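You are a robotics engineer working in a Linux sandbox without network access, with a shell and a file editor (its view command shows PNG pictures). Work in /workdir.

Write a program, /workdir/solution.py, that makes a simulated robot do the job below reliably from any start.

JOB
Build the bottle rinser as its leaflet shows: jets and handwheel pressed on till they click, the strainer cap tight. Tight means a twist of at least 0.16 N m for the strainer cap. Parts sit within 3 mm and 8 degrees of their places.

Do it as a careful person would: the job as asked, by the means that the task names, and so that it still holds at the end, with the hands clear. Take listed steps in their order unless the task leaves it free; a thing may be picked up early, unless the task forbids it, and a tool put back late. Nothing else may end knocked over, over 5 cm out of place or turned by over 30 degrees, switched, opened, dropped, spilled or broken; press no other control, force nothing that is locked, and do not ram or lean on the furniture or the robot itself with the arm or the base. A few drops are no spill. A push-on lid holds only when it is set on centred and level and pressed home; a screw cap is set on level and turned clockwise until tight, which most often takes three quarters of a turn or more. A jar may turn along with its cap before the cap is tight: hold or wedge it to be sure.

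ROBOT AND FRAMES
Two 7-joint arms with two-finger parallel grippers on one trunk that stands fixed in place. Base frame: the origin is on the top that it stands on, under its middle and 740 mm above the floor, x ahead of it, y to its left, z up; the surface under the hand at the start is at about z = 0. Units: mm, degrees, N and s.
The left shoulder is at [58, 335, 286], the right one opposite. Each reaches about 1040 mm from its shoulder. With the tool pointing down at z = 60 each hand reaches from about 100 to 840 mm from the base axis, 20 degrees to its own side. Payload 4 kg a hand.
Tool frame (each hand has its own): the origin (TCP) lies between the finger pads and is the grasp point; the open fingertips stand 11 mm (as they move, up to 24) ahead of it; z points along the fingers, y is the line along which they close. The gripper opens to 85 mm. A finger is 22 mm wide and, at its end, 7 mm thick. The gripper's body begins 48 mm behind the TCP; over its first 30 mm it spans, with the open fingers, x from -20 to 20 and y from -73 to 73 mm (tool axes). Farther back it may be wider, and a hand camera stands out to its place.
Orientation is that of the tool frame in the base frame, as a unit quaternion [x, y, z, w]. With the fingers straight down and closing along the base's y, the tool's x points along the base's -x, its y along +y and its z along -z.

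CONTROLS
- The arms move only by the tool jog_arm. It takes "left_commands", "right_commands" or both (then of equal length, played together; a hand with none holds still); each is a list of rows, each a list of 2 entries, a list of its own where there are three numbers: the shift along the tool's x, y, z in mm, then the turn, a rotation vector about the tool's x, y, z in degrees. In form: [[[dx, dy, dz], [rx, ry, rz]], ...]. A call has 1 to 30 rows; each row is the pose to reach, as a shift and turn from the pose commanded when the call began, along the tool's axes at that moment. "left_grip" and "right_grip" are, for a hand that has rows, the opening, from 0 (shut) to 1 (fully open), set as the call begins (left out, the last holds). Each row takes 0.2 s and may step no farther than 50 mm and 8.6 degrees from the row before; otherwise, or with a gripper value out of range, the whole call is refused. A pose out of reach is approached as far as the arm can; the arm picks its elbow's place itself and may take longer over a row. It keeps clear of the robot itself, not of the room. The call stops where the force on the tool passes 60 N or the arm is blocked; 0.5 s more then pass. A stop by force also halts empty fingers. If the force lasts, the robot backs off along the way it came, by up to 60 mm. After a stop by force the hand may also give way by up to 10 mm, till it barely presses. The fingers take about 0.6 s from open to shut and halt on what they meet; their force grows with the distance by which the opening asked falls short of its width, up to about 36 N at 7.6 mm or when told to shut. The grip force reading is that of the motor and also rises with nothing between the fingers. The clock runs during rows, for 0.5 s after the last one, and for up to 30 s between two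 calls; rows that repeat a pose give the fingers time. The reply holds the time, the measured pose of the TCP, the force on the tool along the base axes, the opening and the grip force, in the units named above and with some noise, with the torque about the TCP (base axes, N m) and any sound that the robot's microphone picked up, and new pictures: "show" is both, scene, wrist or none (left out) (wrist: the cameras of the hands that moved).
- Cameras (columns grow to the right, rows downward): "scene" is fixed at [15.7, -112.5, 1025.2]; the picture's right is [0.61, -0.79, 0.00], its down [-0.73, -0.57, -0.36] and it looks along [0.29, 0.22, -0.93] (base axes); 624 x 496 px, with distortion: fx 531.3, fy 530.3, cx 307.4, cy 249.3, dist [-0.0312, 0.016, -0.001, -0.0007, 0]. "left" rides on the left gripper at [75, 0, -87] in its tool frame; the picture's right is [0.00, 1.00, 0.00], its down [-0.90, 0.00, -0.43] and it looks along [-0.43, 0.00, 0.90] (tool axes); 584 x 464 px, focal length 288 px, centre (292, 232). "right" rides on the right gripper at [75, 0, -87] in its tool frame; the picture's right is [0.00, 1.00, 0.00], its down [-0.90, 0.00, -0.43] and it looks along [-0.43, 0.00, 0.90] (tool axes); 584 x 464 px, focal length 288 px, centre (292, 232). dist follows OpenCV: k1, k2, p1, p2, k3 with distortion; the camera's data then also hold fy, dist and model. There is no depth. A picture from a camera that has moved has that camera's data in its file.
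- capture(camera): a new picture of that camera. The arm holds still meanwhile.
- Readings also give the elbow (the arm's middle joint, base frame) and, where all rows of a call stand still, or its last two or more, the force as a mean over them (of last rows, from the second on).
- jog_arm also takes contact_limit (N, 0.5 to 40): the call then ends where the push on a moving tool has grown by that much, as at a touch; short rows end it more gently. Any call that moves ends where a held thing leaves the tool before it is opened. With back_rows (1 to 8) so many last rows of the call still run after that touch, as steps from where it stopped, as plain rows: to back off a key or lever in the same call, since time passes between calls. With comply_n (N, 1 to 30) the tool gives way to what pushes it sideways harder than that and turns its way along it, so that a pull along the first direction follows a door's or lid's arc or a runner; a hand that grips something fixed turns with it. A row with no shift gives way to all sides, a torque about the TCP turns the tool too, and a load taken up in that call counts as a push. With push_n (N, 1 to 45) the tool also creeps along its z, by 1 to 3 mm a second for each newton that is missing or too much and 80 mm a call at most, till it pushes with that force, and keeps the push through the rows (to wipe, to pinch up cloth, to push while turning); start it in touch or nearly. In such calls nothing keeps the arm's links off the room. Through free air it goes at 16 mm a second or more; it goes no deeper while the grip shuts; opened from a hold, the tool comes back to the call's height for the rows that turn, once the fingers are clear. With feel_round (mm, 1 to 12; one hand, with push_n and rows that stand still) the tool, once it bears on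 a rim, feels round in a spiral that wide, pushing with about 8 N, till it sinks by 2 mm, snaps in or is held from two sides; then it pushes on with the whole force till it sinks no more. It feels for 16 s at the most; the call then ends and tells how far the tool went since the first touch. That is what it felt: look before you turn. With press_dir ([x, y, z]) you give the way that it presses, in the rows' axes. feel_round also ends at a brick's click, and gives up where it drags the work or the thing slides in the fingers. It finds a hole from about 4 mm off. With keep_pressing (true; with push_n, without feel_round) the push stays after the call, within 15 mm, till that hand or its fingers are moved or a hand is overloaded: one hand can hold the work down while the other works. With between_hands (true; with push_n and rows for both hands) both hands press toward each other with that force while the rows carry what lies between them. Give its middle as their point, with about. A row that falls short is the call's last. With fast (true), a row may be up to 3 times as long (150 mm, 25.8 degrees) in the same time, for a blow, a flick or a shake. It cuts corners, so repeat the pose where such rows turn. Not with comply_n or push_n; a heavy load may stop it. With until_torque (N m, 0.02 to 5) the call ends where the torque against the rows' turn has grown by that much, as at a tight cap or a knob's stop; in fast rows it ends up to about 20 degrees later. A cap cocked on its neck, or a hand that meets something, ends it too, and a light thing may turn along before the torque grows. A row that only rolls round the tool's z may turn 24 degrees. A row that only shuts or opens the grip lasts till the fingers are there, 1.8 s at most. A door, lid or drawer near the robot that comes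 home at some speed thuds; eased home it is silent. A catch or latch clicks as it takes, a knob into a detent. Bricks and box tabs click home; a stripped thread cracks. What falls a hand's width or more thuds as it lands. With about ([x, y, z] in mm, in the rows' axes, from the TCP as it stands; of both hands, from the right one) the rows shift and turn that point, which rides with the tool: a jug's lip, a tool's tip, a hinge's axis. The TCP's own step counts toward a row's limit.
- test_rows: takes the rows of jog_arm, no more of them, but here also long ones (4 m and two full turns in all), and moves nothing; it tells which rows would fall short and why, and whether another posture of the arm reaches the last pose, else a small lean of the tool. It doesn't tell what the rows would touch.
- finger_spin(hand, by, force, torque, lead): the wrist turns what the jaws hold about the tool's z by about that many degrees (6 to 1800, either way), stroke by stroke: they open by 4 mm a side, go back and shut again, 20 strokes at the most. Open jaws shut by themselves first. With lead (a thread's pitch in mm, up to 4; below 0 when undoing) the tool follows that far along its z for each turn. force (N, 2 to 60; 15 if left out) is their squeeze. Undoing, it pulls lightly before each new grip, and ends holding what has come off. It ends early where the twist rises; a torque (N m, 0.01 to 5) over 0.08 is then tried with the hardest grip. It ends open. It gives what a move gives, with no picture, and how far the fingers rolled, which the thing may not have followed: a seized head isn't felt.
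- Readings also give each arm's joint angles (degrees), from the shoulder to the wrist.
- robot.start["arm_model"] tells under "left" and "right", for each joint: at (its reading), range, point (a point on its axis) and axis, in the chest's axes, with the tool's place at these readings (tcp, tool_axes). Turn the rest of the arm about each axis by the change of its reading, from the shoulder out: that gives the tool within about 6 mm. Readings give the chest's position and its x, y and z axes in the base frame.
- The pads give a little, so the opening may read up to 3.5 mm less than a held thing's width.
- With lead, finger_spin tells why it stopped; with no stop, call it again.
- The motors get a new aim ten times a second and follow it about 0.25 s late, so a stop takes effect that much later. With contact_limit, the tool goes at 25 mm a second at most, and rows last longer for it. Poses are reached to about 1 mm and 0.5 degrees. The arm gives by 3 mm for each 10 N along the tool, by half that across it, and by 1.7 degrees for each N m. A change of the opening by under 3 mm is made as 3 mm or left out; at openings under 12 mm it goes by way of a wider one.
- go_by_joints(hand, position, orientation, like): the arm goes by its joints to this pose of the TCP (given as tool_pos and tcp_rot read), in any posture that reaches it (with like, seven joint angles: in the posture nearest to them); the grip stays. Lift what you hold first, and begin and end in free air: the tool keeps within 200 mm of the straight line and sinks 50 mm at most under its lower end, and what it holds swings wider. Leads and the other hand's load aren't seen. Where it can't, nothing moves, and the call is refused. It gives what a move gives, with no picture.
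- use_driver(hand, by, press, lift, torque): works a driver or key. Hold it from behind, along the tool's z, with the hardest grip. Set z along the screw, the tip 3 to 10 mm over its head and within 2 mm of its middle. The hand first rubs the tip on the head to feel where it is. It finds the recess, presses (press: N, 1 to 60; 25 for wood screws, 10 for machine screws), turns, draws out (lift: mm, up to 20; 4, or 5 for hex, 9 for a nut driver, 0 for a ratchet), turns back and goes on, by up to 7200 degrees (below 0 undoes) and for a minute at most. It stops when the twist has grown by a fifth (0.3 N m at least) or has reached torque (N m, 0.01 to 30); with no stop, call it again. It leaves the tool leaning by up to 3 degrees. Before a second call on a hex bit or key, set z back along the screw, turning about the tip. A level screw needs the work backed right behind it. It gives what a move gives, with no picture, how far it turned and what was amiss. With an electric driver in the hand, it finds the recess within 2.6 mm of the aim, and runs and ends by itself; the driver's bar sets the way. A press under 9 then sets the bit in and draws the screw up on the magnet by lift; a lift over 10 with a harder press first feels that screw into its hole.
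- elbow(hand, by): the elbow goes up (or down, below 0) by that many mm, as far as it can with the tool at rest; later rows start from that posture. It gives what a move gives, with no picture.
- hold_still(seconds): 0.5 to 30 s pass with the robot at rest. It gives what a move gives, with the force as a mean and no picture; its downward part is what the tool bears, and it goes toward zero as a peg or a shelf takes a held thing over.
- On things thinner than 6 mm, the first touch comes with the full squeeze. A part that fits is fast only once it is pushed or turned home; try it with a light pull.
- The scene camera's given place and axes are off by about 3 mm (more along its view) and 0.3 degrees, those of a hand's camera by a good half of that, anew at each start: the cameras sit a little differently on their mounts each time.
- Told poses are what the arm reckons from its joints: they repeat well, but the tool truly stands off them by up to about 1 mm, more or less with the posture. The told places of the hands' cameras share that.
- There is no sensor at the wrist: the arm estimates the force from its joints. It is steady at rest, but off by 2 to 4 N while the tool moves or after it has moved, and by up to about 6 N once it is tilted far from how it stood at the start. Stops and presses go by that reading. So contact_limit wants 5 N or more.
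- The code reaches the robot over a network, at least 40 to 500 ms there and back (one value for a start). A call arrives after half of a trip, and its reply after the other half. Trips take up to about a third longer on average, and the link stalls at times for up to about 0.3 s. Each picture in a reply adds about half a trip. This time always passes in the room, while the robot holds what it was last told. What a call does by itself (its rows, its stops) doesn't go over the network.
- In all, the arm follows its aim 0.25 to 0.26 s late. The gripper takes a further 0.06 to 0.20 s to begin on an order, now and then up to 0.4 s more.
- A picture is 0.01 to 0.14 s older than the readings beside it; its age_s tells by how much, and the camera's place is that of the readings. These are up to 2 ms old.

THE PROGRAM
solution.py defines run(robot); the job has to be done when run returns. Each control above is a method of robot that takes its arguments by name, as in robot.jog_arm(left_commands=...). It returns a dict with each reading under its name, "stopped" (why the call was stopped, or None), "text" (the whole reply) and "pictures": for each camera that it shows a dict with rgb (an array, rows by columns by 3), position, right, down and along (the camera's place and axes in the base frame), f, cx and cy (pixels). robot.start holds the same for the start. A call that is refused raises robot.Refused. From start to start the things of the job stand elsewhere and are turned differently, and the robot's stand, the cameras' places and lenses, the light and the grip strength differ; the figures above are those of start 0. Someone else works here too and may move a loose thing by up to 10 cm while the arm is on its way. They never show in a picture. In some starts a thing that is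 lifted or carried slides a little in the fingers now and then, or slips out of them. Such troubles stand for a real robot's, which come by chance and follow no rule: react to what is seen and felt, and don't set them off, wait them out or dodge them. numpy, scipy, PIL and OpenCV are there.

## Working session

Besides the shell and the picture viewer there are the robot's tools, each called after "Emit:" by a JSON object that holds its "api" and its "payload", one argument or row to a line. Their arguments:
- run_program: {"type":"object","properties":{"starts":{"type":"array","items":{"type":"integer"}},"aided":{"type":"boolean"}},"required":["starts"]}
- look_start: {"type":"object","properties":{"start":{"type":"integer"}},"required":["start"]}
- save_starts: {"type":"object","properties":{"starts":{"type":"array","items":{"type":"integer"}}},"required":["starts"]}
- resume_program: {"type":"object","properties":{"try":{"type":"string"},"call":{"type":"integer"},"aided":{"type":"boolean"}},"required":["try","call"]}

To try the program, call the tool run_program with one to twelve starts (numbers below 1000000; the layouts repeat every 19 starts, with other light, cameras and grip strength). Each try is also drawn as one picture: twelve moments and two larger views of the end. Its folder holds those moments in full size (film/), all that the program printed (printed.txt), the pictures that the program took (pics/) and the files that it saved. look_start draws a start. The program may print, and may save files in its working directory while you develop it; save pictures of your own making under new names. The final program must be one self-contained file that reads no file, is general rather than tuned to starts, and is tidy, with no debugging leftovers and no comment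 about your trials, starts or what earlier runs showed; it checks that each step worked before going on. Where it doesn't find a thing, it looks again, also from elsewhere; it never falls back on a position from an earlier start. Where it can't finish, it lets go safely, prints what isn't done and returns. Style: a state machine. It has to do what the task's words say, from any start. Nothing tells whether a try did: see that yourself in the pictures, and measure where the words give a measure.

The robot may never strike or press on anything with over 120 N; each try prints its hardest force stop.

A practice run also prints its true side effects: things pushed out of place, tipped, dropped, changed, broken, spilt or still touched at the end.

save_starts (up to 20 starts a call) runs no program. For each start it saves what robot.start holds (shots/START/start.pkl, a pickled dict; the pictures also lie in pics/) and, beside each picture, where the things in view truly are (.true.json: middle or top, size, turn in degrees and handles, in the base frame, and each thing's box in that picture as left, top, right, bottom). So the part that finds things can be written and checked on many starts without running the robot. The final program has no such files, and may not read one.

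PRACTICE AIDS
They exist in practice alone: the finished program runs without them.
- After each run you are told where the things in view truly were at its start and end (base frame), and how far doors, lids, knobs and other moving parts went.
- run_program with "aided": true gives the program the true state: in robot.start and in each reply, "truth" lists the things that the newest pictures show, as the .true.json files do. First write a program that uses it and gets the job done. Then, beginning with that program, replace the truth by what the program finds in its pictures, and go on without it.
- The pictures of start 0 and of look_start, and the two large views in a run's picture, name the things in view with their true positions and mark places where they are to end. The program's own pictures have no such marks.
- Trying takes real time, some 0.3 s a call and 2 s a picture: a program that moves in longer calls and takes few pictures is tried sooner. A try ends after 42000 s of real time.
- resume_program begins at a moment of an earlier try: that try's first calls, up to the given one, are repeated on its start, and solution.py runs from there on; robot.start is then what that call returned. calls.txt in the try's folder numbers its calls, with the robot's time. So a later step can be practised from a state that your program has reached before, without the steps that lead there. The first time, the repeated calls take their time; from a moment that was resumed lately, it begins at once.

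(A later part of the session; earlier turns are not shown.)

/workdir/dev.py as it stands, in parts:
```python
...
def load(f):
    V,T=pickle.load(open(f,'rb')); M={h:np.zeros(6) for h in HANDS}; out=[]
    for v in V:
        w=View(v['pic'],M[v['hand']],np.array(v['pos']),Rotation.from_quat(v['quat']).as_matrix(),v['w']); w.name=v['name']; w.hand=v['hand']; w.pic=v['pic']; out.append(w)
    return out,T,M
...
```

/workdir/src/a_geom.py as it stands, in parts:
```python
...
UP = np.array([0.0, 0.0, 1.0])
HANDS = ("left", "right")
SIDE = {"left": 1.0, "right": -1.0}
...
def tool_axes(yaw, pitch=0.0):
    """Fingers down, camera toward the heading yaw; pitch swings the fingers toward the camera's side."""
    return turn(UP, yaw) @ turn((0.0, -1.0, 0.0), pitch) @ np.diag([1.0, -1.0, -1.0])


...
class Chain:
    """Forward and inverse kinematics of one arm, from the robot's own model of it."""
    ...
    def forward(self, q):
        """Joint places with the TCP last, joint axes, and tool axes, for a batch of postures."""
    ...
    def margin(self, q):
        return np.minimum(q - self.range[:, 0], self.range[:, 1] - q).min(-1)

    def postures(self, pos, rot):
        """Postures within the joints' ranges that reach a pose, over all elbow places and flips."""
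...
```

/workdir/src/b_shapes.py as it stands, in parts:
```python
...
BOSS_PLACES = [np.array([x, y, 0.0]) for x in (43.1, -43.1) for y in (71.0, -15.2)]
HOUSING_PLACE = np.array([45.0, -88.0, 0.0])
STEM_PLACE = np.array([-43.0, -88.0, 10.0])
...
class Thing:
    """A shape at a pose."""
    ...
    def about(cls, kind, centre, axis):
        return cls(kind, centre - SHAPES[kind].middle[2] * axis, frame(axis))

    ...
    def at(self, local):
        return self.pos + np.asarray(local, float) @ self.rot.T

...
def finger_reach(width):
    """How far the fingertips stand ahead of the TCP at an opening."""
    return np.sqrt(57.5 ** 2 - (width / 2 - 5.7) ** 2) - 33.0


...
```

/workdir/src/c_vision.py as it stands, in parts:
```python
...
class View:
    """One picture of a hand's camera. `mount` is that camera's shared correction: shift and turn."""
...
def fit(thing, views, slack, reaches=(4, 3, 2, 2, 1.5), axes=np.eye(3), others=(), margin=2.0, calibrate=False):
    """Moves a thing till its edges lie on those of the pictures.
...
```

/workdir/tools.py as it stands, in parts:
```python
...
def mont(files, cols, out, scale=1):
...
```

View /workdir/start0/pics/000_scene.png

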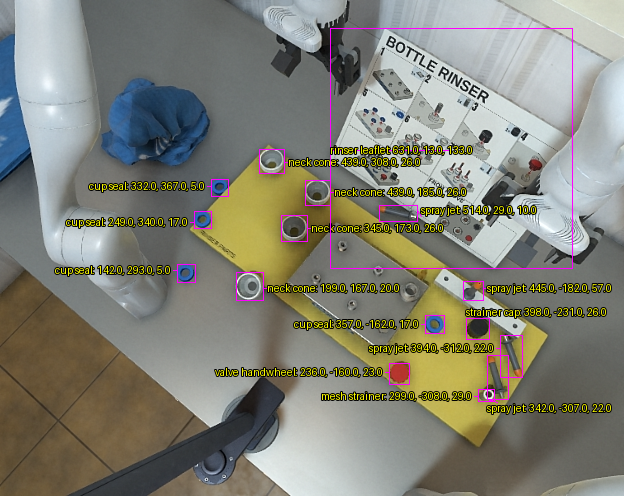

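```bash
cd /workdir && cat > tmp/t3.py <<'E'
import pickle,time
def run(robot):
    st=robot.start
    ch={h:Chain(st['arm_model'][h],np.array(st['chest position'])) for h in HANDS}
    last=[st]; M={h:np.zeros(6) for h in HANDS}; cmd={}; saved=[]
    def pose(h): return np.array(last[0][h+'_tool_pos']),Rotation.from_quat(last[0][h+'_tcp_rot']).as_matrix()
    def rep(n,h,r,full=False):
        print(n,'t',r['t'],r[h+'_tool_pos'],'F',r[h+'_ft_force'],'T',r[h+'_ft_torque'],'w',r[h+'_gripper_width'],'stop',r['stopped'])
        if full: print('   TEXT',[l for l in r['text'].split('\n') if not l.startswith(('left_','right_','chest','t:'))], [k for k in r if not k.startswith(('left_','right_','chest'))])
    def go(h,p,R):
        p=np.array(p,float)
        Q=ch[h].postures(p,R)
        P,_,_=ch[h].forward(Q)
        cost=-P[:,3,2]+5*np.maximum(0,12-ch[h].margin(Q))**2+300*(Q[:,5]<0)+np.abs(Q[:,0])*0.5+np.abs(Q[:,2])*0.5
        q=Q[np.argmin(cost)]
        r=robot.go_by_joints(hand=h,position=p.tolist(),orientation=Rotation.from_matrix(R).as_quat().tolist(),like=q.tolist())
        if r['stopped']: print(r['stopped'])
        last[0]=r; cmd[h]=(p,R)
        return r
    def jog(h,p,n=None,grip=None,name='jog',full=False,**k):
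        p0,R=cmd[h]; d=(np.array(p,float)-p0)@R
        n=n or max(1,int(np.ceil(np.linalg.norm(d)/20)))
        a={h+'_commands':[[(d*(i+1)/n).tolist(),[0,0,0]] for i in range(n)]}
        if grip is not None: a[h+'_grip']=grip/85
        r=robot.jog_arm(**a,**k); last[0]=r
        cmd[h]=(np.array(p,float),R) if not (r['stopped'] or k) else (pose(h)[0],R)
        rep(name,h,r,full)
        return r
    def snap(h,n):
        r=robot.capture(camera=h)
        p,R=pose(h)
        saved.append(dict(name=n,hand=h,pic=r['pictures'][h],pos=last[0][h+'_tool_pos'],quat=last[0][h+'_tcp_rot'],w=last[0][h+'_gripper_width']))
        return View(r['pictures'][h],M[h],p,R,last[0][h+'_gripper_width'])
    def calib(h):
        s=SIDE[h]; c=np.array([327,0,38.]); V=[]
        for yaw,pit in ((0,0),(90*s,0),(-70*s,0),(150*s,-20),(30*s,-30)):
            R=tool_axes(yaw,pit); go(h,c-R@np.array([30,0,115]),R); V.append(snap(h,'base'))
        b=fit(Thing('base',c,np.eye(3)),V,[20,20,3,.05,.05,5],(6,6,4,4,3,3,2,2,2,2),calibrate=True)
        print('base',h,b.pos,M[h]); return b
    def pick(h,kind,c,yaw,tipz,opened,shut):
        R=tool_axes(yaw); V=[]
        for dy in (-35,35):
            go(h,np.array(c)+[0,0,25]-R@np.array([15,dy,85]),R); V.append(snap(h,kind))
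        t=fit(Thing.about(kind,np.array(c,float),UP),V,(3,3,1,.1,.1,.1))
        print(kind,t.pos)
        p=t.pos+[0,0,tipz+finger_reach(shut)]
        go(h,p+[0,0,70],R); jog(h,p+[0,0,70],grip=opened); jog(h,p,contact_limit=10)
        jog(h,cmd[h][0],n=3,grip=shut if kind=='seal' else 0,name='close'); 
        held=pose(h)[0]-t.pos
        jog(h,cmd[h][0]+[0,0,120]); snap(h,'held_'+kind)
        return held[2]
    go('left',[330,430,300],tool_axes(90))
    h='right'; b=calib(h)
    # strainer
    dz=pick(h,'strainer',[299,-308,29],0,20,36,18)
    p=b.at(HOUSING_PLACE+[0,0,22])+[0,0,dz]; R=tool_axes(-90)
    go(h,p+[0,0,40],R); jog(h,p+[0,0,4]); snap(h,'over')
    jog(h,p-[0,0,25],n=10,contact_limit=6,name='strainer in',full=True)
    jog(h,cmd[h][0],n=3,grip=36,name='open',full=True); jog(h,cmd[h][0]+[0,0,60]); snap(h,'done_strainer'); jog(h,cmd[h][0]+[0,0,60])
    # cap
    dz=pick(h,'cap',[398,-231,26],90,12,52,35)
    p=b.at(HOUSING_PLACE+[0,0,22])+[0,0,dz]; R=tool_axes(-90)
    go(h,p+[0,0,40],R); jog(h,p+[0,0,14]); snap(h,'over')
    jog(h,p-[0,0,15],n=10,contact_limit=6,name='cap on',full=True)
    r=robot.finger_spin(hand=h,by=900,force=15,torque=0.25,lead=3); last[0]=r; rep('spin',h,r,True); cmd[h]=pose(h)
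    jog(h,cmd[h][0]+[0,0,60]); snap(h,'done_cap'); jog(h,cmd[h][0]+[0,0,60])
    # wheel
    dz=pick(h,'handwheel',[236,-160,23],0,10,54,36)
    p=b.at(STEM_PLACE+[0,0,10])+[0,0,dz]; R=tool_axes(0)
    go(h,p+[0,0,40],R); jog(h,p+[0,0,4]); snap(h,'over')
    jog(h,p-[0,0,15],n=10,contact_limit=6,name='wheel on',full=True)
    for f in (10,20,30,45): jog(h,cmd[h][0],n=5,push_n=f,name='wheel push%d'%f,full=True)
    jog(h,cmd[h][0],n=3,grip=54,name='open',full=True); jog(h,cmd[h][0]+[0,0,60]); snap(h,'done_wheel'); jog(h,cmd[h][0]+[0,0,60])
    # seal
    dz=pick(h,'seal',[357,-162,17],-90,1.5,50,31)
    p=b.at(BOSS_PLACES[1]+[0,0,12])+[0,0,dz]; R=tool_axes(-90)
    go(h,p+[0,0,40],R); jog(h,p+[0,0,4]); snap(h,'over')
    jog(h,p-[0,0,14],n=10,contact_limit=6,name='seal on',full=True)
    jog(h,cmd[h][0],n=5,push_n=8,name='seal push',full=True)
    jog(h,cmd[h][0],n=3,grip=50,name='open',full=True); jog(h,cmd[h][0]+[0,0,60]); snap(h,'done_seal'); jog(h,cmd[h][0]+[0,0,60])
    go(h,[330,-430,300],tool_axes(-90))
    h='left'; bl=calib(h)
    dz=pick(h,'cone',[345,173,26],0,12,72,52)
    p=bl.at(BOSS_PLACES[1]+[0,0,12])+[0,0,dz]; R=tool_axes(90)
    go(h,p+[0,0,50],R); jog(h,p+[0,0,4]); snap(h,'over')
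    jog(h,p-[0,0,10],n=10,contact_limit=6,name='cone on',full=True)
    jog(h,cmd[h][0],n=5,push_n=8,name='cone push',full=True)
    jog(h,cmd[h][0],n=3,grip=70,name='open',full=True); jog(h,cmd[h][0]+[0,0,60]); snap(h,'done_cone'); jog(h,cmd[h][0]+[0,0,60])
    R=tool_axes(60,-55); go(h,np.array([439,185,26])-R@np.array([20,0,80]),R); snap(h,'cone_side')
    R=tool_axes(10,-55); go(h,np.array([439,185,26])-R@np.array([20,0,80]),R); snap(h,'cone_side')
    go(h,[330,430,300],tool_axes(90))
    h='right'
    dz=pick(h,'jet',[445,-182,57],0,45,36,12)
    p=b.at(BOSS_PLACES[1]+[0,0,12])+[0,0,dz]; R=tool_axes(-90)
    go(h,p+[0,0,50],R); jog(h,p+[0,0,4]); snap(h,'over')
    jog(h,p-[0,0,14],n=10,contact_limit=6,name='jet in',full=True)
    for f in (10,20,30,45): jog(h,cmd[h][0],n=5,push_n=f,name='jet push%d'%f,full=True)
    jog(h,cmd[h][0],n=3,grip=24,name='open',full=True); jog(h,cmd[h][0]+[0,0,70]); snap(h,'done_jet'); jog(h,cmd[h][0]+[0,0,60])
    for yaw in (-60,-120,180):
        R=tool_axes(yaw,-45); go(h,b.pos+[0,-50,30]-R@np.array([20,0,130]),R); snap(h,'end')
    pickle.dump((saved,[]),open('data.pkl','wb'))
E
cat src/a_geom.py src/b_shapes.py src/c_vision.py tmp/t3.py > solution.py
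```

```text
(no output)
```

Emit:
{"api": "run_program", "payload": {
  "starts": [0],
  "aided": true
}}

```text
start 0: the program crashed; ended at 366 s after 147 calls; force stops 0; side effects: none; picture: runs/006_start0/film.png
truly, at the start (base frame, mm): cup seal middle [249.0, 340.0, 17.0], turned 168.0 degrees; neck cone middle [199.0, 167.0, 20.0], turned -79.0 degrees; cup seal middle [332.0, 367.0, 5.0], turned -138.0 degrees; neck cone middle [345.0, 173.0, 26.0], turned -90.0 degrees; cup seal middle [142.0, 293.0, 5.0], turned 113.0 degrees; neck cone middle [439.0, 308.0, 26.0], turned 117.0 degrees; cup seal middle [357.0, -162.0, 17.0], turned -90.0 degrees; neck cone middle [439.0, 185.0, 26.0], turned -19.0 degrees; mesh strainer middle [299.0, -308.0, 29.0], turned 36.0 degrees; spray jet middle [514.0, 29.0, 10.0], turned -159.0 degrees; spray jet middle [445.0, -182.0, 57.0], turned -90.0 degrees; spray jet middle [394.0, -312.0, 22.0], turned -128.0 degrees; spray jet middle [342.0, -307.0, 22.0], turned 46.0 degrees; strainer cap middle [398.0, -231.0, 26.0], turned -105.0 degrees; valve handwheel middle [236.0, -160.0, 23.0], turned -74.0 degrees; rinser leaflet middle [631.0, 13.0, 133.0], turned -90.0 degrees
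truly, at the end (base frame, mm): cup seal middle [249.0, 340.0, 17.0], turned 168.0 degrees; neck cone middle [199.0, 167.0, 20.0], turned -79.0 degrees; cup seal middle [332.0, 367.0, 5.0], turned -138.0 degrees; neck cone middle [372.0, -16.0, 70.0], turned 0.0 degrees; cup seal middle [142.0, 293.0, 5.0], turned 113.0 degrees; neck cone middle [439.0, 308.0, 26.0], turned 118.0 degrees; cup seal middle [371.0, -16.0, 52.0], turned -90.0 degrees; neck cone middle [439.0, 185.0, 26.0], turned -19.0 degrees; mesh strainer middle [334.0, -237.0, 29.0], turned 44.0 degrees; spray jet middle [514.0, 29.0, 10.0], turned -159.0 degrees; spray jet middle [371.0, -11.0, 90.0], turned 177.0 degrees; spray jet middle [383.0, -303.0, 22.0], turned 149.0 degrees; spray jet middle [334.0, -292.0, 22.0], turned 129.0 degrees; strainer cap middle [372.0, -88.0, 66.0], turned -15.0 degrees; valve handwheel middle [285.0, -88.0, 59.0], turned -75.0 degrees; rinser base middle [338.0, 0.0, 36.0], turned -90.0 degrees
he tool's z of", 'hardest press of base, trunk or arm so far', 'stops so far', 'truth', 'pictures']
jet push30 t 354.3 [371.4, -14.1, 120.7] F [-6.8, -0.8, 28.2] T [-0.94, 0.02, -0.1] w 13.6 stop None
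   TEXT ["right joints allow a turn about the tool's z of: [100.0, -360.0]", 'hardest press of base, trunk or arm so far: 51 N', 'stops so far: 1'] ['stopped', 'text', 't', "right joints allow a turn about the tool's z of", 'hardest press of base, trunk or arm so far', 'stops so far', 'truth', 'pictures']
jet push45 t 355.9 [371.6, -9.5, 115.7] F [-9.0, 2.5, 41.6] T [-0.73, 0.11, -0.16] w 13.2 stop None
   TEXT ["right joints allow a turn about the tool's z of: [100.0, -360.0]", 'hardest press of base, trunk or arm so far: 51 N', 'stops so far: 1'] ['stopped', 'text', 't', "right joints allow a turn about the tool's z of", 'hardest press of base, trunk or arm so far', 'stops so far', 'truth', 'pictures']
open t 357.9 [371.3, -9.5, 115.5] F [-0.9, 2.4, 0.2] T [-0.62, -0.16, -0.15] w 24.0 stop None
   TEXT ["right joints allow a turn about the tool's z of: [100.0, -360.0]", 'hardest press of base, trunk or arm so far: 51 N', 'stops so far: 1'] ['stopped', 'text', 't', "right joints allow a turn about the tool's z of", 'hardest press of base, trunk or arm so far', 'stops so far', 'truth', 'pictures']
jog t 359.2 [370.8, -15.8, 164.4] F [-2.3, 0.4, 0.6] T [-0.06, -0.33, -0.32] w 24.0 stop None
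jog t 360.6 [370.3, -16.0, 224.9] F [-3.0, 0.3, 0.0] T [-0.22, -0.34, -0.3] w 24.0 stop None
Traceback (most recent call last):
  File "solution.py", line 610, in run
    R=tool_axes(yaw,-45); go(h,b.pos+[0,-50,30]-R@np.array([20,0,130]),R); snap(h,'end')
                          ~~^^^^^^^^^^^^^^^^^^^^^^^^^^^^^^^^^^^^^^^^^^^^^
  File "solution.py", line 525, in go
    q=Q[np.argmin(cost)]
        ~~~~~~~~~^^^^^^
ValueError: attempt to get argmin of an empty sequence
```

```bash
cd /workdir && grep -v '^jog' runs/006_start0/printed.txt | sed -e "s/\['stopped.*//" -e "s/\"right joints allow[^\"]*\",//" -e "s/\"left joints allow[^\"]*\",//" -e 's/hardest press of base, trunk or arm so far/hp/' | cut -c1-420; ls runs/006_start0/pics | grep png | tr '\n' ' '
```

```text
base right [327.79453774  -0.39601731  38.84247477] [-1.42145727e+00 -5.72430907e-01 -8.63686757e-01  2.78953039e-03
 -1.96218200e-04 -1.57586820e-04]
strainer [ 299.39589367 -307.66395031   13.75176267]
close t 66.7 [299.0, -306.8, 58.7] F [-3.3, 1.1, 2.0] T [-0.31, -0.28, -0.02] w 0.0 stop None
strainer in t 77.4 [372.9, -88.4, 83.9] F [-2.8, 3.4, 1.0] T [-0.76, -0.37, 0.0] w 0.0 stop stopped in row 10 (right hand): the force on the tool changed by as much as was asked; the commanded pose now lies on the row's line, as far along as the tool got
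   TEXT [ "stopped in row 10 (right hand): the force on the tool changed by as much as was asked; the commanded pose now lies on the row's line, as far along as the tool got"] 
open t 79.0 [372.9, -88.4, 83.8] F [-3.5, 3.5, 0.6] T [-0.65, -0.61, -0.01] w 36.0 stop None
   TEXT ["right joints allow a turn about the tool's z of: [110.0, -360.0]"] 
cap [ 398.05803773 -231.00003823   13.45902327]
close t 101.1 [397.9, -231.1, 49.1] F [-2.3, 2.4, 1.0] T [-0.49, -0.38, 0.03] w 34.4 stop None
cap on t 117.2 [372.7, -87.9, 92.9] F [-2.2, 2.2, 0.3] T [-0.27, -0.23, -0.05] w 34.4 stop stopped in row 8 (right hand): the force on the tool changed by as much as was asked; the commanded pose now lies on the row's line, as far along as the tool got
   TEXT [ "stopped in row 8 (right hand): the force on the tool changed by as much as was asked; the commanded pose now lies on the row's line, as far along as the tool got"] 
spin t 179.4 [372.3, -88.1, 88.6] F [-0.6, -0.2, -0.3] T [-0.19, -0.12, -0.13] w 51.1 stop None
   TEXT ['fingers rolled: 810.0', 'strokes: 6'] 
handwheel [ 236.9858425  -159.36921876   12.65985631]
close t 201.8 [237.0, -159.4, 45.8] F [-0.3, 2.3, 1.3] T [-0.52, 0.02, -0.1] w 35.6 stop None
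wheel on t 209.2 [285.3, -87.9, 90.4] F [-1.4, 1.1, 1.7] T [-0.46, -0.38, 0.09] w 35.6 stop stopped in row 5 (right hand): the force on the tool changed by as much as was asked; the commanded pose now lies on the row's line, as far along as the tool got
   TEXT [ "stopped in row 5 (right hand): the force on the tool changed by as much as was asked; the commanded pose now lies on the row's line, as far along as the tool got"] 
wheel push10 t 210.8 [285.7, -88.3, 85.5] F [2.2, 1.2, 2.4] T [-0.45, -0.25, 0.14] w 35.6 stop None
   TEXT ["right joints allow a turn about the tool's z of: [200.0, -290.0]"] 
wheel push20 t 212.4 [285.9, -87.9, 82.9] F [-0.9, -1.9, 21.6] T [-0.49, -0.24, 0.09] w 35.6 stop None
   TEXT ["right joints allow a turn about the tool's z of: [200.0, -290.0]"] 
wheel push30 t 214.0 [286.0, -88.1, 81.7] F [-0.8, -3.2, 30.1] T [-0.83, -0.23, 0.23] w 35.6 stop None
   TEXT [ 'heard: snap'] 
wheel push45 t 215.6 [286.1, -87.9, 79.9] F [-2.9, -5.6, 41.1] T [-0.7, -0.08, 0.27] w 35.6 stop None
   TEXT ["right joints allow a turn about the tool's z of: [200.0, -290.0]"] 
open t 217.3 [286.0, -87.9, 79.4] F [-1.7, 1.0, 0.8] T [-0.3, -0.34, -0.16] w 54.0 stop None
   TEXT ["right joints allow a turn about the tool's z of: [200.0, -290.0]"] 
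seal [ 358.01827768 -162.27443335   14.12567036]
close t 233.2 [357.9, -162.1, 39.6] F [-2.7, 2.5, 3.6] T [-0.48, -0.22, -0.05] w 32.0 stop None
seal on t 239.6 [370.9, -15.1, 75.6] F [-1.9, 1.7, 0.2] T [-0.29, -0.34, -0.06] w 31.6 stop stopped in row 5 (right hand): the force on the tool changed by as much as was asked; the commanded pose now lies on the row's line, as far along as the tool got
   TEXT [ "stopped in row 5 (right hand): the force on the tool changed by as much as was asked; the commanded pose now lies on the row's line, as far along as the tool got"] 
seal push t 241.1 [370.8, -14.9, 72.4] F [-3.1, 2.0, 5.9] T [-0.27, -0.25, 0.0] w 32.0 stop None
   TEXT ["right joints allow a turn about the tool's z of: [100.0, -360.0]"] 
open t 242.7 [370.9, -15.5, 71.1] F [-1.3, 0.1, 1.0] T [-0.07, -0.24, -0.11] w 50.0 stop None
   TEXT ["right joints allow a turn about the tool's z of: [100.0, -360.0]"] 
base left [328.99516786  -1.60769202  37.73811051] [ 1.15813266e+00 -2.45590919e+00 -1.32068958e-01 -3.09565115e-03
 -1.27007395e-03 -2.93709093e-03]
cone [346.99221749 172.0925535   10.57359479]
close t 295.6 [347.0, 172.2, 43.1] F [0.6, -0.3, -0.2] T [-0.06, 0.27, 0.04] w 52.0 stop None
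cone on t 306.5 [372.3, -16.9, 87.4] F [-0.8, 1.5, 1.2] T [-0.26, 0.1, 0.06] w 52.0 stop stopped in row 4 (left hand): the force on the tool changed by as much as was asked; the commanded pose now lies on the row's line, as far along as the tool got
   TEXT [ "stopped in row 4 (left hand): the force on the tool changed by as much as was asked; the commanded pose now lies on the row's line, as far along as the tool got"] 
cone push t 308.1 [372.3, -16.9, 87.4] F [-2.3, 3.1, 8.5] T [-0.21, 0.14, 0.02] w 52.0 stop None
   TEXT ["left joints allow a turn about the tool's z of: [360.0, -90.0]"] 
open t 310.1 [372.2, -16.7, 87.3] F [-0.3, 0.4, 0.1] T [-0.18, 0.13, 0.06] w 70.0 stop None
   TEXT ["left joints allow a turn about the tool's z of: [360.0, -90.0]"] 
stopped (left hand): the arm was blocked (hand on something outside); the commanded pose is now the measured one
jet [ 445.78440071 -181.79419749   17.69540664]
close t 338.1 [445.8, -182.1, 87.8] F [-1.7, 2.0, -0.6] T [-0.2, -0.3, 0.03] w 13.6 stop None
jet in t 349.6 [371.1, -15.0, 120.9] F [-1.0, 3.3, 1.0] T [-0.6, -0.14, -0.17] w 13.6 stop stopped in row 6 (right hand): the force on the tool changed by as much as was asked; the commanded pose now lies on the row's line, as far along as the tool got
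   TEXT [ 'hp: 51 N', 'stops so far: 1', "stopped in row 6 (right hand): the force on the tool changed by as much as was asked; the commanded pose now lies on the row's line, as far along as the tool got"] 
jet push10 t 351.1 [371.0, -15.2, 120.8] F [-1.9, 1.4, 7.9] T [-0.56, -0.1, -0.2] w 13.6 stop None
   TEXT [ 'hp: 51 N', 'stops so far: 1'] 
jet push20 t 352.7 [371.1, -15.1, 120.8] F [-4.0, -1.6, 20.2] T [-0.68, 0.1, -0.23] w 13.6 stop None
   TEXT [ 'hp: 51 N', 'stops so far: 1'] 
jet push30 t 354.3 [371.4, -14.1, 120.7] F [-6.8, -0.8, 28.2] T [-0.94, 0.02, -0.1] w 13.6 stop None
   TEXT [ 'hp: 51 N', 'stops so far: 1'] 
jet push45 t 355.9 [371.6, -9.5, 115.7] F [-9.0, 2.5, 41.6] T [-0.73, 0.11, -0.16] w 13.2 stop None
   TEXT [ 'hp: 51 N', 'stops so far: 1'] 
open t 357.9 [371.3, -9.5, 115.5] F [-0.9, 2.4, 0.2] T [-0.62, -0.16, -0.15] w 24.0 stop None
   TEXT [ 'hp: 51 N', 'stops so far: 1'] 
Traceback (most recent call last):
  File "solution.py", line 610, in run
    R=tool_axes(yaw,-45); go(h,b.pos+[0,-50,30]-R@np.array([20,0,130]),R); snap(h,'end')
                          ~~^^^^^^^^^^^^^^^^^^^^^^^^^^^^^^^^^^^^^^^^^^^^^
  File "solution.py", line 525, in go
    q=Q[np.argmin(cost)]
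        ~~~~~~~~~^^^^^^
ValueError: attempt to get argmin of an empty sequence
000_left.png 000_right.png 000_scene.png 005_right.png 008_right.png 011_right.png 014_right.png 017_right.png 019_right.png 022_right.png 029_right.png 033_right.png 038_right.png 042_right.png 044_right.png 051_right.png 055_right.png 060_right.png 064_right.png 066_right.png 073_right.png 076_right.png 085_right.png 089_right.png 091_right.png 097_right.png 101_right.png 106_right.png 111_left.png 113_left.png 116_left.png 118_left.png 121_left.png 123_left.png 125_left.png 131_left.png 135_left.png 140_left.png 143_left.png 146_left.png 149_right.png 151_right.png 158_right.png 161_right.png 170_right.png 173_right.png 
```

View /workdir/runs/006_start0/film.png

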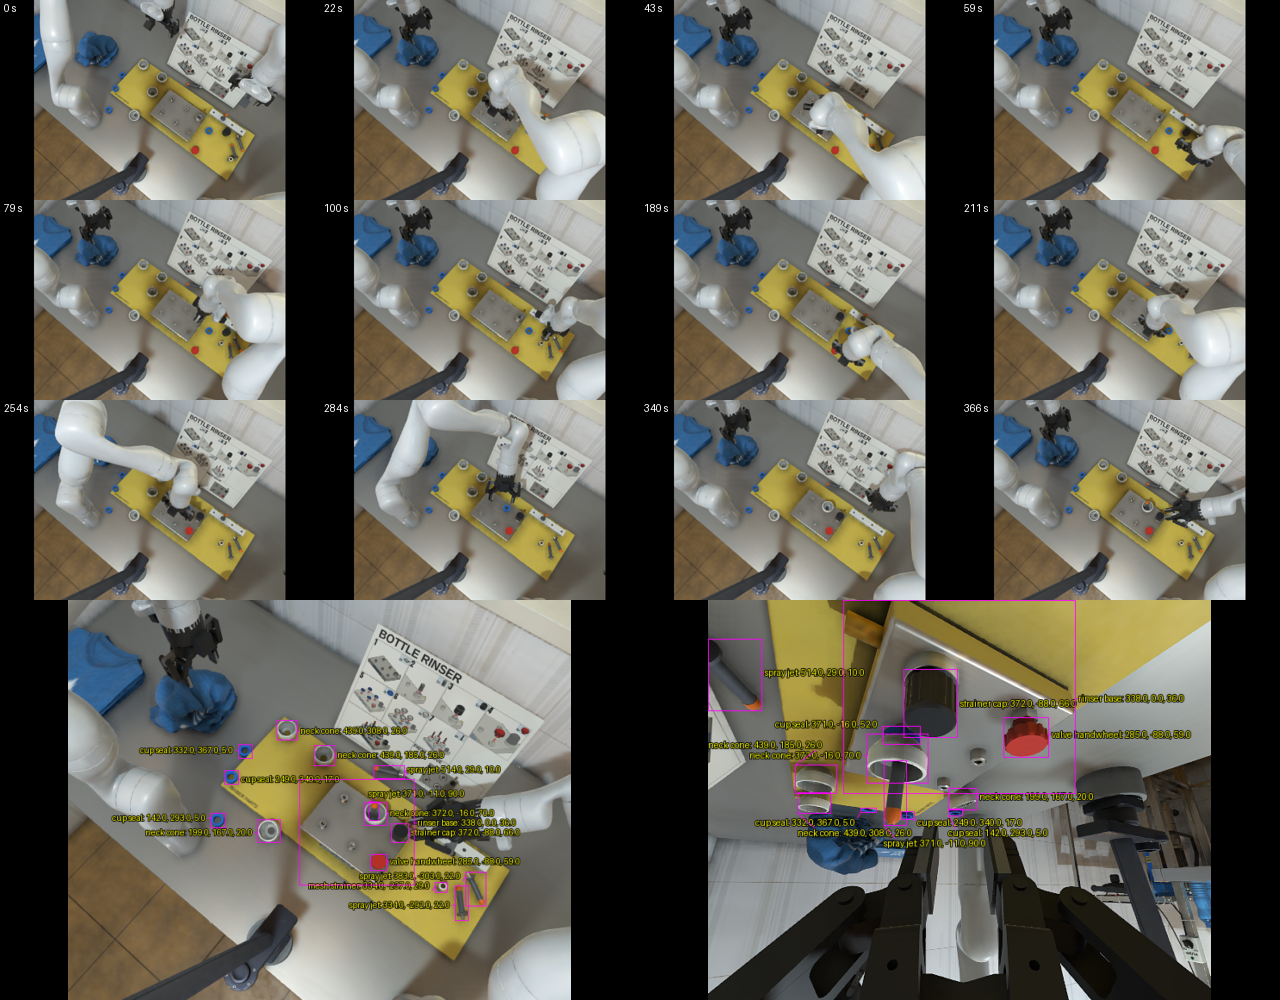

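```bash
cd /workdir && python3 - <<'E'
from tools import *
d='runs/006_start0/pics/'
mont([d+n+'.png' for n in ('060_right','085_right','101_right','106_right','140_left','143_left','146_left','170_right','173_right')],3,'tmp/a.png')
E
grep -n -i 'spin' runs/006_start0/calls.txt | cut -c1-400; grep -A3 '^spin' runs/006_start0/printed.txt; ls runs/006_start0
```

```text
44:44 179.4 s finger_spin
spin t 179.4 [372.3, -88.1, 88.6] F [-0.6, -0.2, -0.3] T [-0.19, -0.12, -0.13] w 51.1 stop None
   TEXT ['fingers rolled: 810.0', 'strokes: 6'] ['stopped', 'text', 't', 'fingers rolled', 'strokes', 'truth', 'pictures']
jog t 180.7 [371.7, -88.1, 148.7] F [-1.6, 1.3, -1.0] T [-0.42, -0.37, -0.34] w 51.1 stop None
jog t 182.3 [371.7, -87.7, 208.7] F [-1.5, 2.6, 0.8] T [-0.53, -0.08, -0.1] w 51.1 stop None
calls.txt
film
film.png
pics
printed.txt
solution.py
```

View /workdir/tmp/a.png

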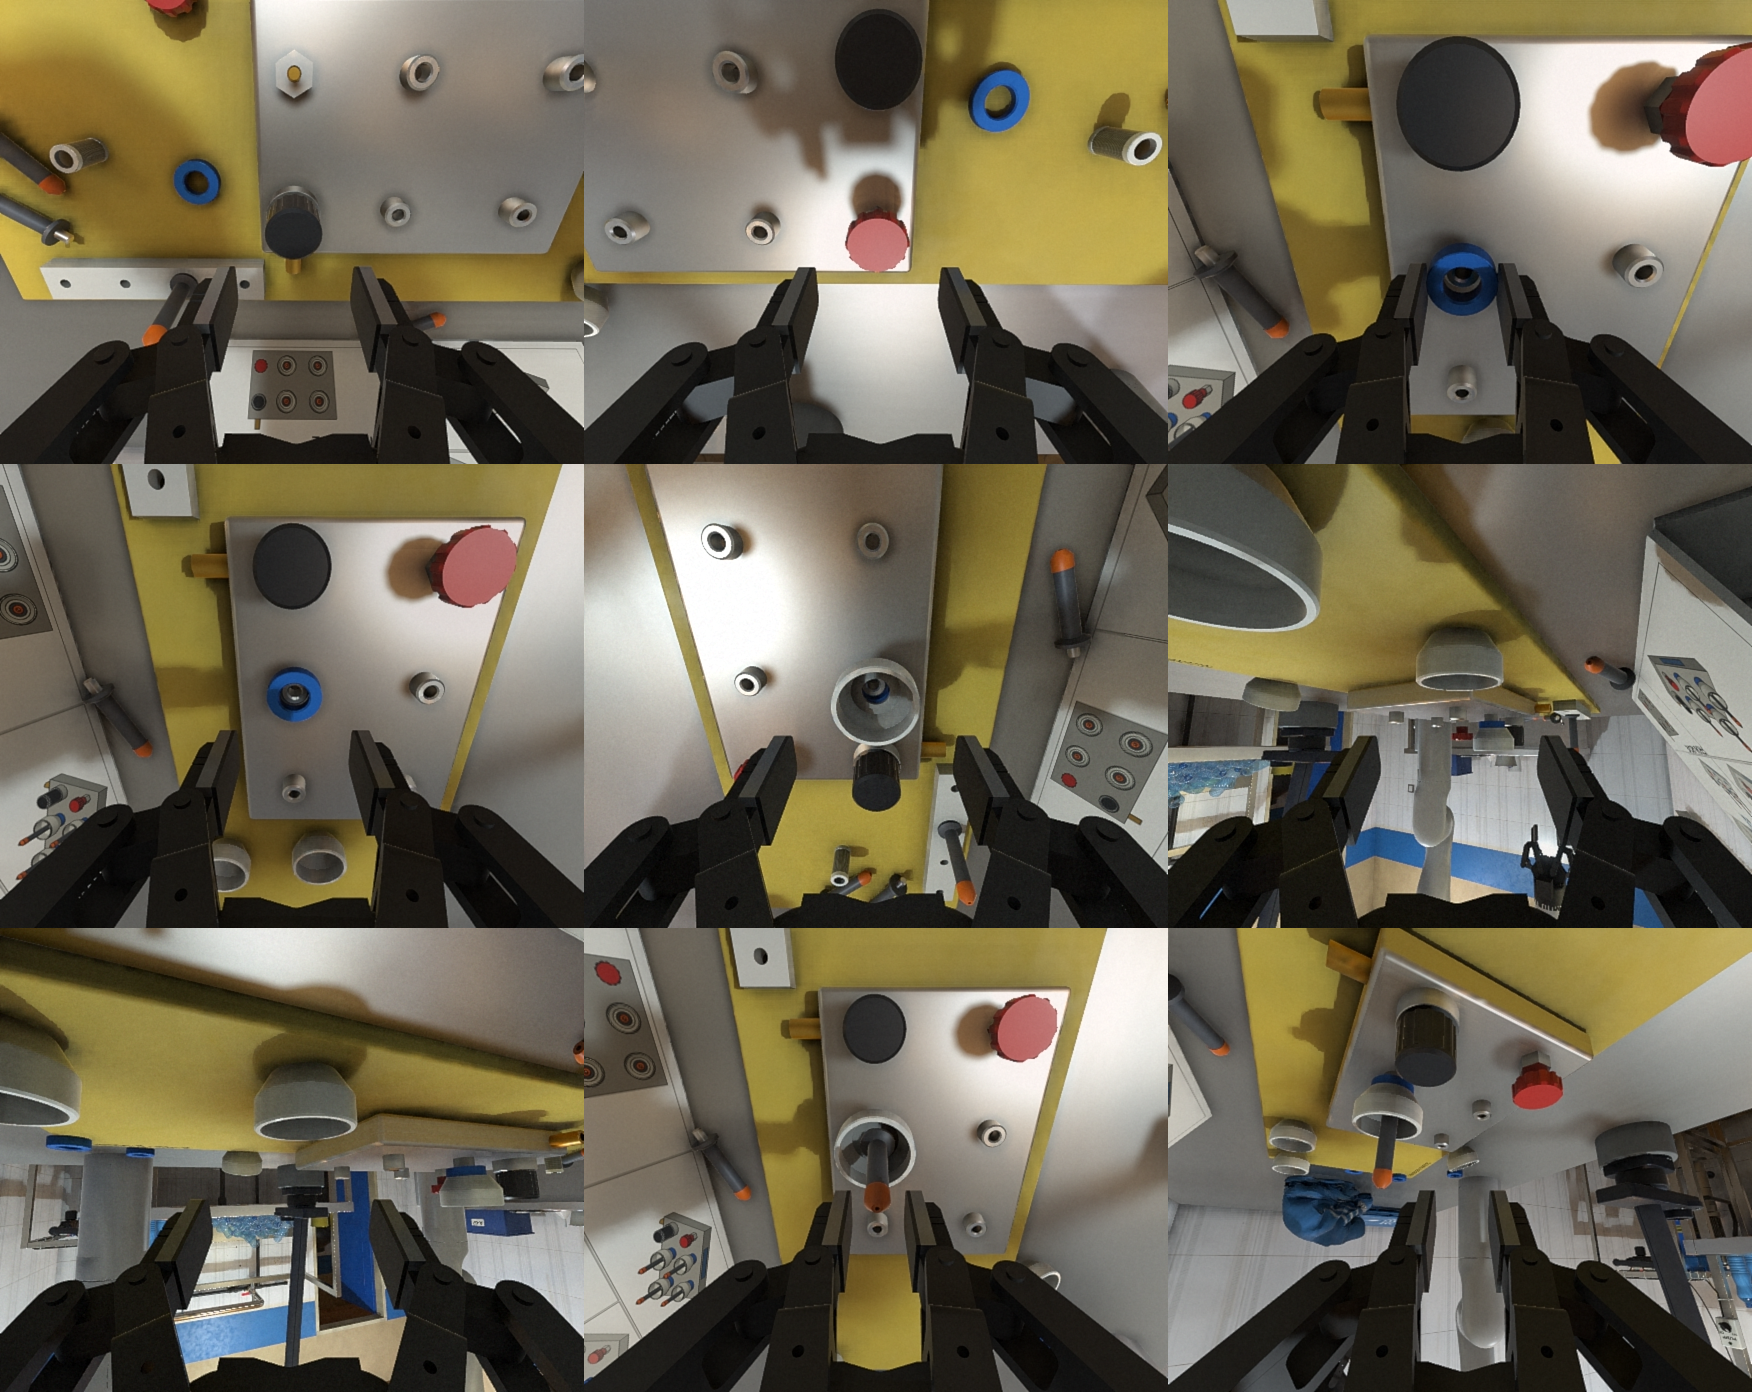

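```bash
cd /workdir && sed -n '38,100p' runs/006_start0/calls.txt | tr '\n' ';'
```

```text
38 102.9 s jog_arm;39 103.0 s capture;40 113.9 s go_by_joints;41 114.9 s jog_arm;42 115.0 s capture;43 117.2 s jog_arm;44 179.4 s finger_spin;45 180.7 s jog_arm;46 180.8 s capture;47 182.3 s jog_arm;48 189.2 s go_by_joints;49 189.3 s capture;50 192.8 s go_by_joints;51 192.9 s capture;52 195.4 s go_by_joints;53 196.7 s jog_arm;54 200.2 s jog_arm;55 201.8 s jog_arm;56 203.6 s jog_arm;57 203.8 s capture;58 206.4 s go_by_joints;59 207.4 s jog_arm;60 207.5 s capture;61 209.2 s jog_arm;62 210.8 s jog_arm;63 212.4 s jog_arm;64 214.0 s jog_arm;65 215.6 s jog_arm;66 217.3 s jog_arm;67 218.6 s jog_arm;68 218.7 s capture;69 219.9 s jog_arm;70 224.6 s go_by_joints;71 224.7 s capture;72 226.0 s go_by_joints;73 226.1 s capture;74 227.3 s go_by_joints;75 228.3 s jog_arm;76 231.6 s jog_arm;77 233.2 s jog_arm;78 235.0 s jog_arm;79 235.1 s capture;80 236.9 s go_by_joints;81 237.8 s jog_arm;82 237.9 s capture;83 239.6 s jog_arm;84 241.1 s jog_arm;85 242.7 s jog_arm;86 243.9 s jog_arm;87 244.0 s capture;88 245.2 s jog_arm;89 249.3 s go_by_joints;90 253.8 s go_by_joints;91 253.9 s capture;92 259.2 s go_by_joints;93 259.3 s capture;94 268.2 s go_by_joints;95 268.3 s capture;96 274.7 s go_by_joints;97 274.8 s capture;98 284.3 s go_by_joints;99 284.4 s capture;100 286.9 s go_by_joints;
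```

```bash
cd /workdir && cat > tmp/xlib.py <<'E'
import pickle,time
class X:
    def __init__(s,robot):
        s.robot=robot; s.last=robot.start; s.cmd={h:s.pose(h) for h in HANDS}; s.saved=[]
        st=pickle.load(open('/workdir/shots/0/start.pkl','rb')) if 'arm_model' not in robot.start else robot.start
        s.ch={h:Chain(st['arm_model'][h],np.array(st['chest position'])) for h in HANDS}
    def pose(s,h): return np.array(s.last[h+'_tool_pos']),Rotation.from_quat(s.last[h+'_tcp_rot']).as_matrix()
    def rep(s,n,h,r):
        s.last=r
        ex=[l for l in r['text'].split('\n') if not l.startswith(('left_','right_','chest','t:','left joints','right joints','hardest','stops so'))]
        print(n,'t',r['t'],r[h+'_tool_pos'],'F',r[h+'_ft_force'],'w',r[h+'_gripper_width'],[e[:150] for e in ex])
    def go(s,h,p,R):
        p=np.array(p,float); c=s.ch[h]
        Q=c.postures(p,R); P,_,_=c.forward(Q)
        cost=-P[:,3,2]+5*np.maximum(0,12-c.margin(Q))**2+300*(Q[:,5]<0)+np.abs(Q[:,0])*0.5+np.abs(Q[:,2])*0.5
        r=s.robot.go_by_joints(hand=h,position=p.tolist(),orientation=Rotation.from_matrix(R).as_quat().tolist(),like=Q[np.argmin(cost)].tolist())
        if r['stopped']: print(r['stopped'])
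        s.last=r; s.cmd[h]=(p,R)
    def jog(s,h,p,n=None,grip=None,name=None,**k):
        p0,R=s.cmd[h]; d=(np.array(p,float)-p0)@R
        n=n or max(1,int(np.ceil(np.linalg.norm(d)/20)))
        a={h+'_commands':[[(d*(i+1)/n).tolist(),[0,0,0]] for i in range(n)]}
        if grip is not None: a[h+'_grip']=grip/85
        r=s.robot.jog_arm(**a,**k); s.last=r
        s.cmd[h]=(np.array(p,float),R) if not (r['stopped'] or k) else (s.pose(h)[0],R)
        if name: s.rep(name,h,r)
        return r
    def by(s,h,d,**k): return s.jog(h,s.cmd[h][0]+d,**k)
    def snap(s,h,n=''):
        r=s.robot.capture(camera=h)
        s.saved.append(dict(name=n,hand=h,pic=r['pictures'][h],pos=s.last[h+'_tool_pos'],quat=s.last[h+'_tcp_rot'],w=s.last[h+'_gripper_width']))
        print('  truth',n,[(t['name'][-6:],t['centre'],t['tilt']) for t in r.get('truth',[]) if abs(t['centre'][0]-330)<80 and abs(t['centre'][1])<110])
        pickle.dump((s.saved,[]),open('data.pkl','wb'))
E
cat > tmp/t4.py <<'E'
def run(robot):
    x=X(robot); h='right'; print(list(robot.start))
    x.rep('start',h,robot.start)
    x.snap(h)
    x.by(h,[0,0,0],n=4,grip=0,name='grip')
    for f in (5,10,15,20,30,40):
        x.by(h,[0,0,0],n=8,push_n=f,name='push%d'%f); x.snap(h)
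    x.by(h,[0,0,0],n=4,grip=50,name='open'); x.by(h,[0,0,50]); x.snap(h)
E
cat src/a_geom.py src/b_shapes.py src/c_vision.py tmp/xlib.py tmp/t4.py > solution.py
```

```text
(no output)
```

Emit:
{"api": "resume_program", "payload": {
  "try": "006_start0",
  "call": 83,
  "aided": true
}}

```text
start 0: the program ran to its end; ended at 259 s after 17 calls; force stops 0; side effects: none; picture: runs/007_start0/film.png
truly, at the start (base frame, mm): cup seal middle [249.0, 340.0, 17.0], turned 168.0 degrees; neck cone middle [199.0, 167.0, 20.0], turned -79.0 degrees; cup seal middle [332.0, 367.0, 5.0], turned -138.0 degrees; neck cone middle [345.0, 173.0, 26.0], turned -90.0 degrees; cup seal middle [142.0, 293.0, 5.0], turned 113.0 degrees; neck cone middle [439.0, 308.0, 26.0], turned 117.0 degrees; cup seal middle [357.0, -162.0, 17.0], turned -90.0 degrees; neck cone middle [439.0, 185.0, 26.0], turned -19.0 degrees; mesh strainer middle [299.0, -308.0, 29.0], turned 36.0 degrees; spray jet middle [514.0, 29.0, 10.0], turned -159.0 degrees; spray jet middle [445.0, -182.0, 57.0], turned -90.0 degrees; spray jet middle [394.0, -312.0, 22.0], turned -128.0 degrees; spray jet middle [342.0, -307.0, 22.0], turned 46.0 degrees; strainer cap middle [398.0, -231.0, 26.0], turned -105.0 degrees; valve handwheel middle [236.0, -160.0, 23.0], turned -74.0 degrees; rinser leaflet middle [631.0, 13.0, 133.0], turned -90.0 degrees
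truly, at the end (base frame, mm): cup seal middle [249.0, 340.0, 17.0], turned 168.0 degrees; neck cone middle [199.0, 167.0, 20.0], turned -79.0 degrees; cup seal middle [332.0, 367.0, 5.0], turned -138.0 degrees; neck cone middle [345.0, 173.0, 26.0], turned -90.0 degrees; cup seal middle [142.0, 293.0, 5.0], turned 113.0 degrees; neck cone middle [439.0, 308.0, 26.0], turned 118.0 degrees; cup seal middle [373.0, -15.0, 55.0], turned -90.0 degrees; neck cone middle [439.0, 185.0, 26.0], turned -19.0 degrees; mesh strainer middle [334.0, -237.0, 29.0], turned 44.0 degrees; spray jet middle [514.0, 29.0, 10.0], turned -159.0 degrees; spray jet middle [383.0, -303.0, 22.0], turned 149.0 degrees; spray jet middle [334.0, -292.0, 22.0], turned 129.0 degrees; strainer cap middle [372.0, -88.0, 66.0], turned -15.0 degrees; valve handwheel middle [285.0, -88.0, 59.0], turned -75.0 degrees; rinser base middle [338.0, 0.0, 36.0], turned -90.0 degrees; yellow parts board middle [347.0, 0.0, 14.0], turned -90.0 degrees
['stopped', 'text', 't', 'left_tool_pos', 'left_tcp_rot', 'left_ft_force', 'left_ft_torque', 'left_gripper_width', 'left_grip_force', 'left_joint angles', 'left_elbow', 'right_tool_pos', 'right_tcp_rot', 'right_ft_force', 'right_ft_torque', 'right_gripper_width', 'right_grip_force', 'right_joint angles', 'right_elbow', "right joints allow a turn about the tool's z of", 'chest position', 'chest axes', 'stopped in row 5 (right hand)', 'truth', 'pictures', 'arm_model']
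start t 239.6 [371.0, -15.1, 75.6] F [-1.9, 1.7, 0.2] w 31.6 ["stopped in row 5 (right hand): the force on the tool changed by as much as was asked; the commanded pose now lies on the row's line, as far along as t"]
  truth  [('p seal', [371.0, -15.0, 54.0], 1), ('er cap', [372.0, -88.0, 66.0], 0), ('dwheel', [285.0, -88.0, 59.0], 0), ('r base', [338.0, 0.0, 36.0], 0)]
grip t 241.3 [371.3, -15.4, 77.4] F [-0.4, 1.5, 3.9] w 23.2 []
push5 t 243.5 [371.4, -15.6, 77.4] F [2.0, 3.1, 4.5] w 23.2 []
  truth  [('p seal', [371.0, -16.0, 56.0], 3), ('er cap', [372.0, -88.0, 66.0], 0), ('dwheel', [285.0, -88.0, 59.0], 0), ('r base', [338.0, 0.0, 36.0], 0)]
push10 t 245.8 [371.5, -15.4, 77.2] F [1.0, 1.7, 8.9] w 23.2 []
  truth  [('p seal', [371.0, -16.0, 56.0], 3), ('er cap', [372.0, -88.0, 66.0], 0), ('dwheel', [285.0, -88.0, 59.0], 0), ('r base', [338.0, 0.0, 36.0], 0)]
push15 t 248.1 [371.5, -15.1, 77.1] F [0.1, 0.5, 15.1] w 23.2 []
  truth  [('p seal', [371.0, -15.0, 56.0], 3), ('er cap', [372.0, -88.0, 66.0], 0), ('dwheel', [285.0, -88.0, 59.0], 0), ('r base', [338.0, 0.0, 36.0], 0)]
push20 t 250.5 [371.7, -14.6, 77.0] F [-0.8, -0.6, 19.5] w 23.2 []
  truth  [('p seal', [371.0, -15.0, 56.0], 3), ('er cap', [372.0, -88.0, 66.0], 0), ('dwheel', [285.0, -88.0, 59.0], 0), ('r base', [338.0, 0.0, 36.0], 0)]
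push30 t 252.8 [372.4, -14.4, 76.3] F [-2.4, -2.2, 30.1] w 23.6 []
  truth  [('p seal', [372.0, -15.0, 55.0], 3), ('er cap', [372.0, -88.0, 66.0], 0), ('dwheel', [285.0, -88.0, 59.0], 0), ('r base', [338.0, 0.0, 36.0], 0)]
push40 t 255.1 [372.9, -14.1, 75.6] F [-2.7, -3.2, 38.1] w 23.6 []
  truth  [('p seal', [373.0, -14.0, 55.0], 6), ('er cap', [372.0, -88.0, 66.0], 0), ('dwheel', [285.0, -88.0, 59.0], 0), ('r base', [338.0, 0.0, 36.0], 0)]
open t 257.9 [372.2, -14.3, 76.2] F [-1.8, 1.5, 0.6] w 50.4 []
  truth  [('p seal', [373.0, -15.0, 55.0], 10), ('er cap', [372.0, -88.0, 66.0], 0), ('dwheel', [285.0, -88.0, 59.0], 0), ('r base', [338.0, 0.0, 36.0], 0)]
```

```bash
cd /workdir && cat > tmp/t4.py <<'E'
def run(robot):
    x=X(robot); h='right'
    x.rep('start',h,robot.start)
    x.snap(h)
    x.by(h,[0,0,0],n=4,grip=21,name='grip')
    x.jog(h,[370.9,-15.6,86])
    x.by(h,[0,0,-26],n=12,contact_limit=6,name='touch'); x.snap(h)
    for f in (5,10,15,20,30,40):
        x.by(h,[0,0,0],n=8,push_n=f,name='push%d'%f); x.snap(h)
    x.by(h,[0,0,50]); x.snap(h)
E
cat src/a_geom.py src/b_shapes.py src/c_vision.py tmp/xlib.py tmp/t4.py > solution.py
```

```text
(no output)
```

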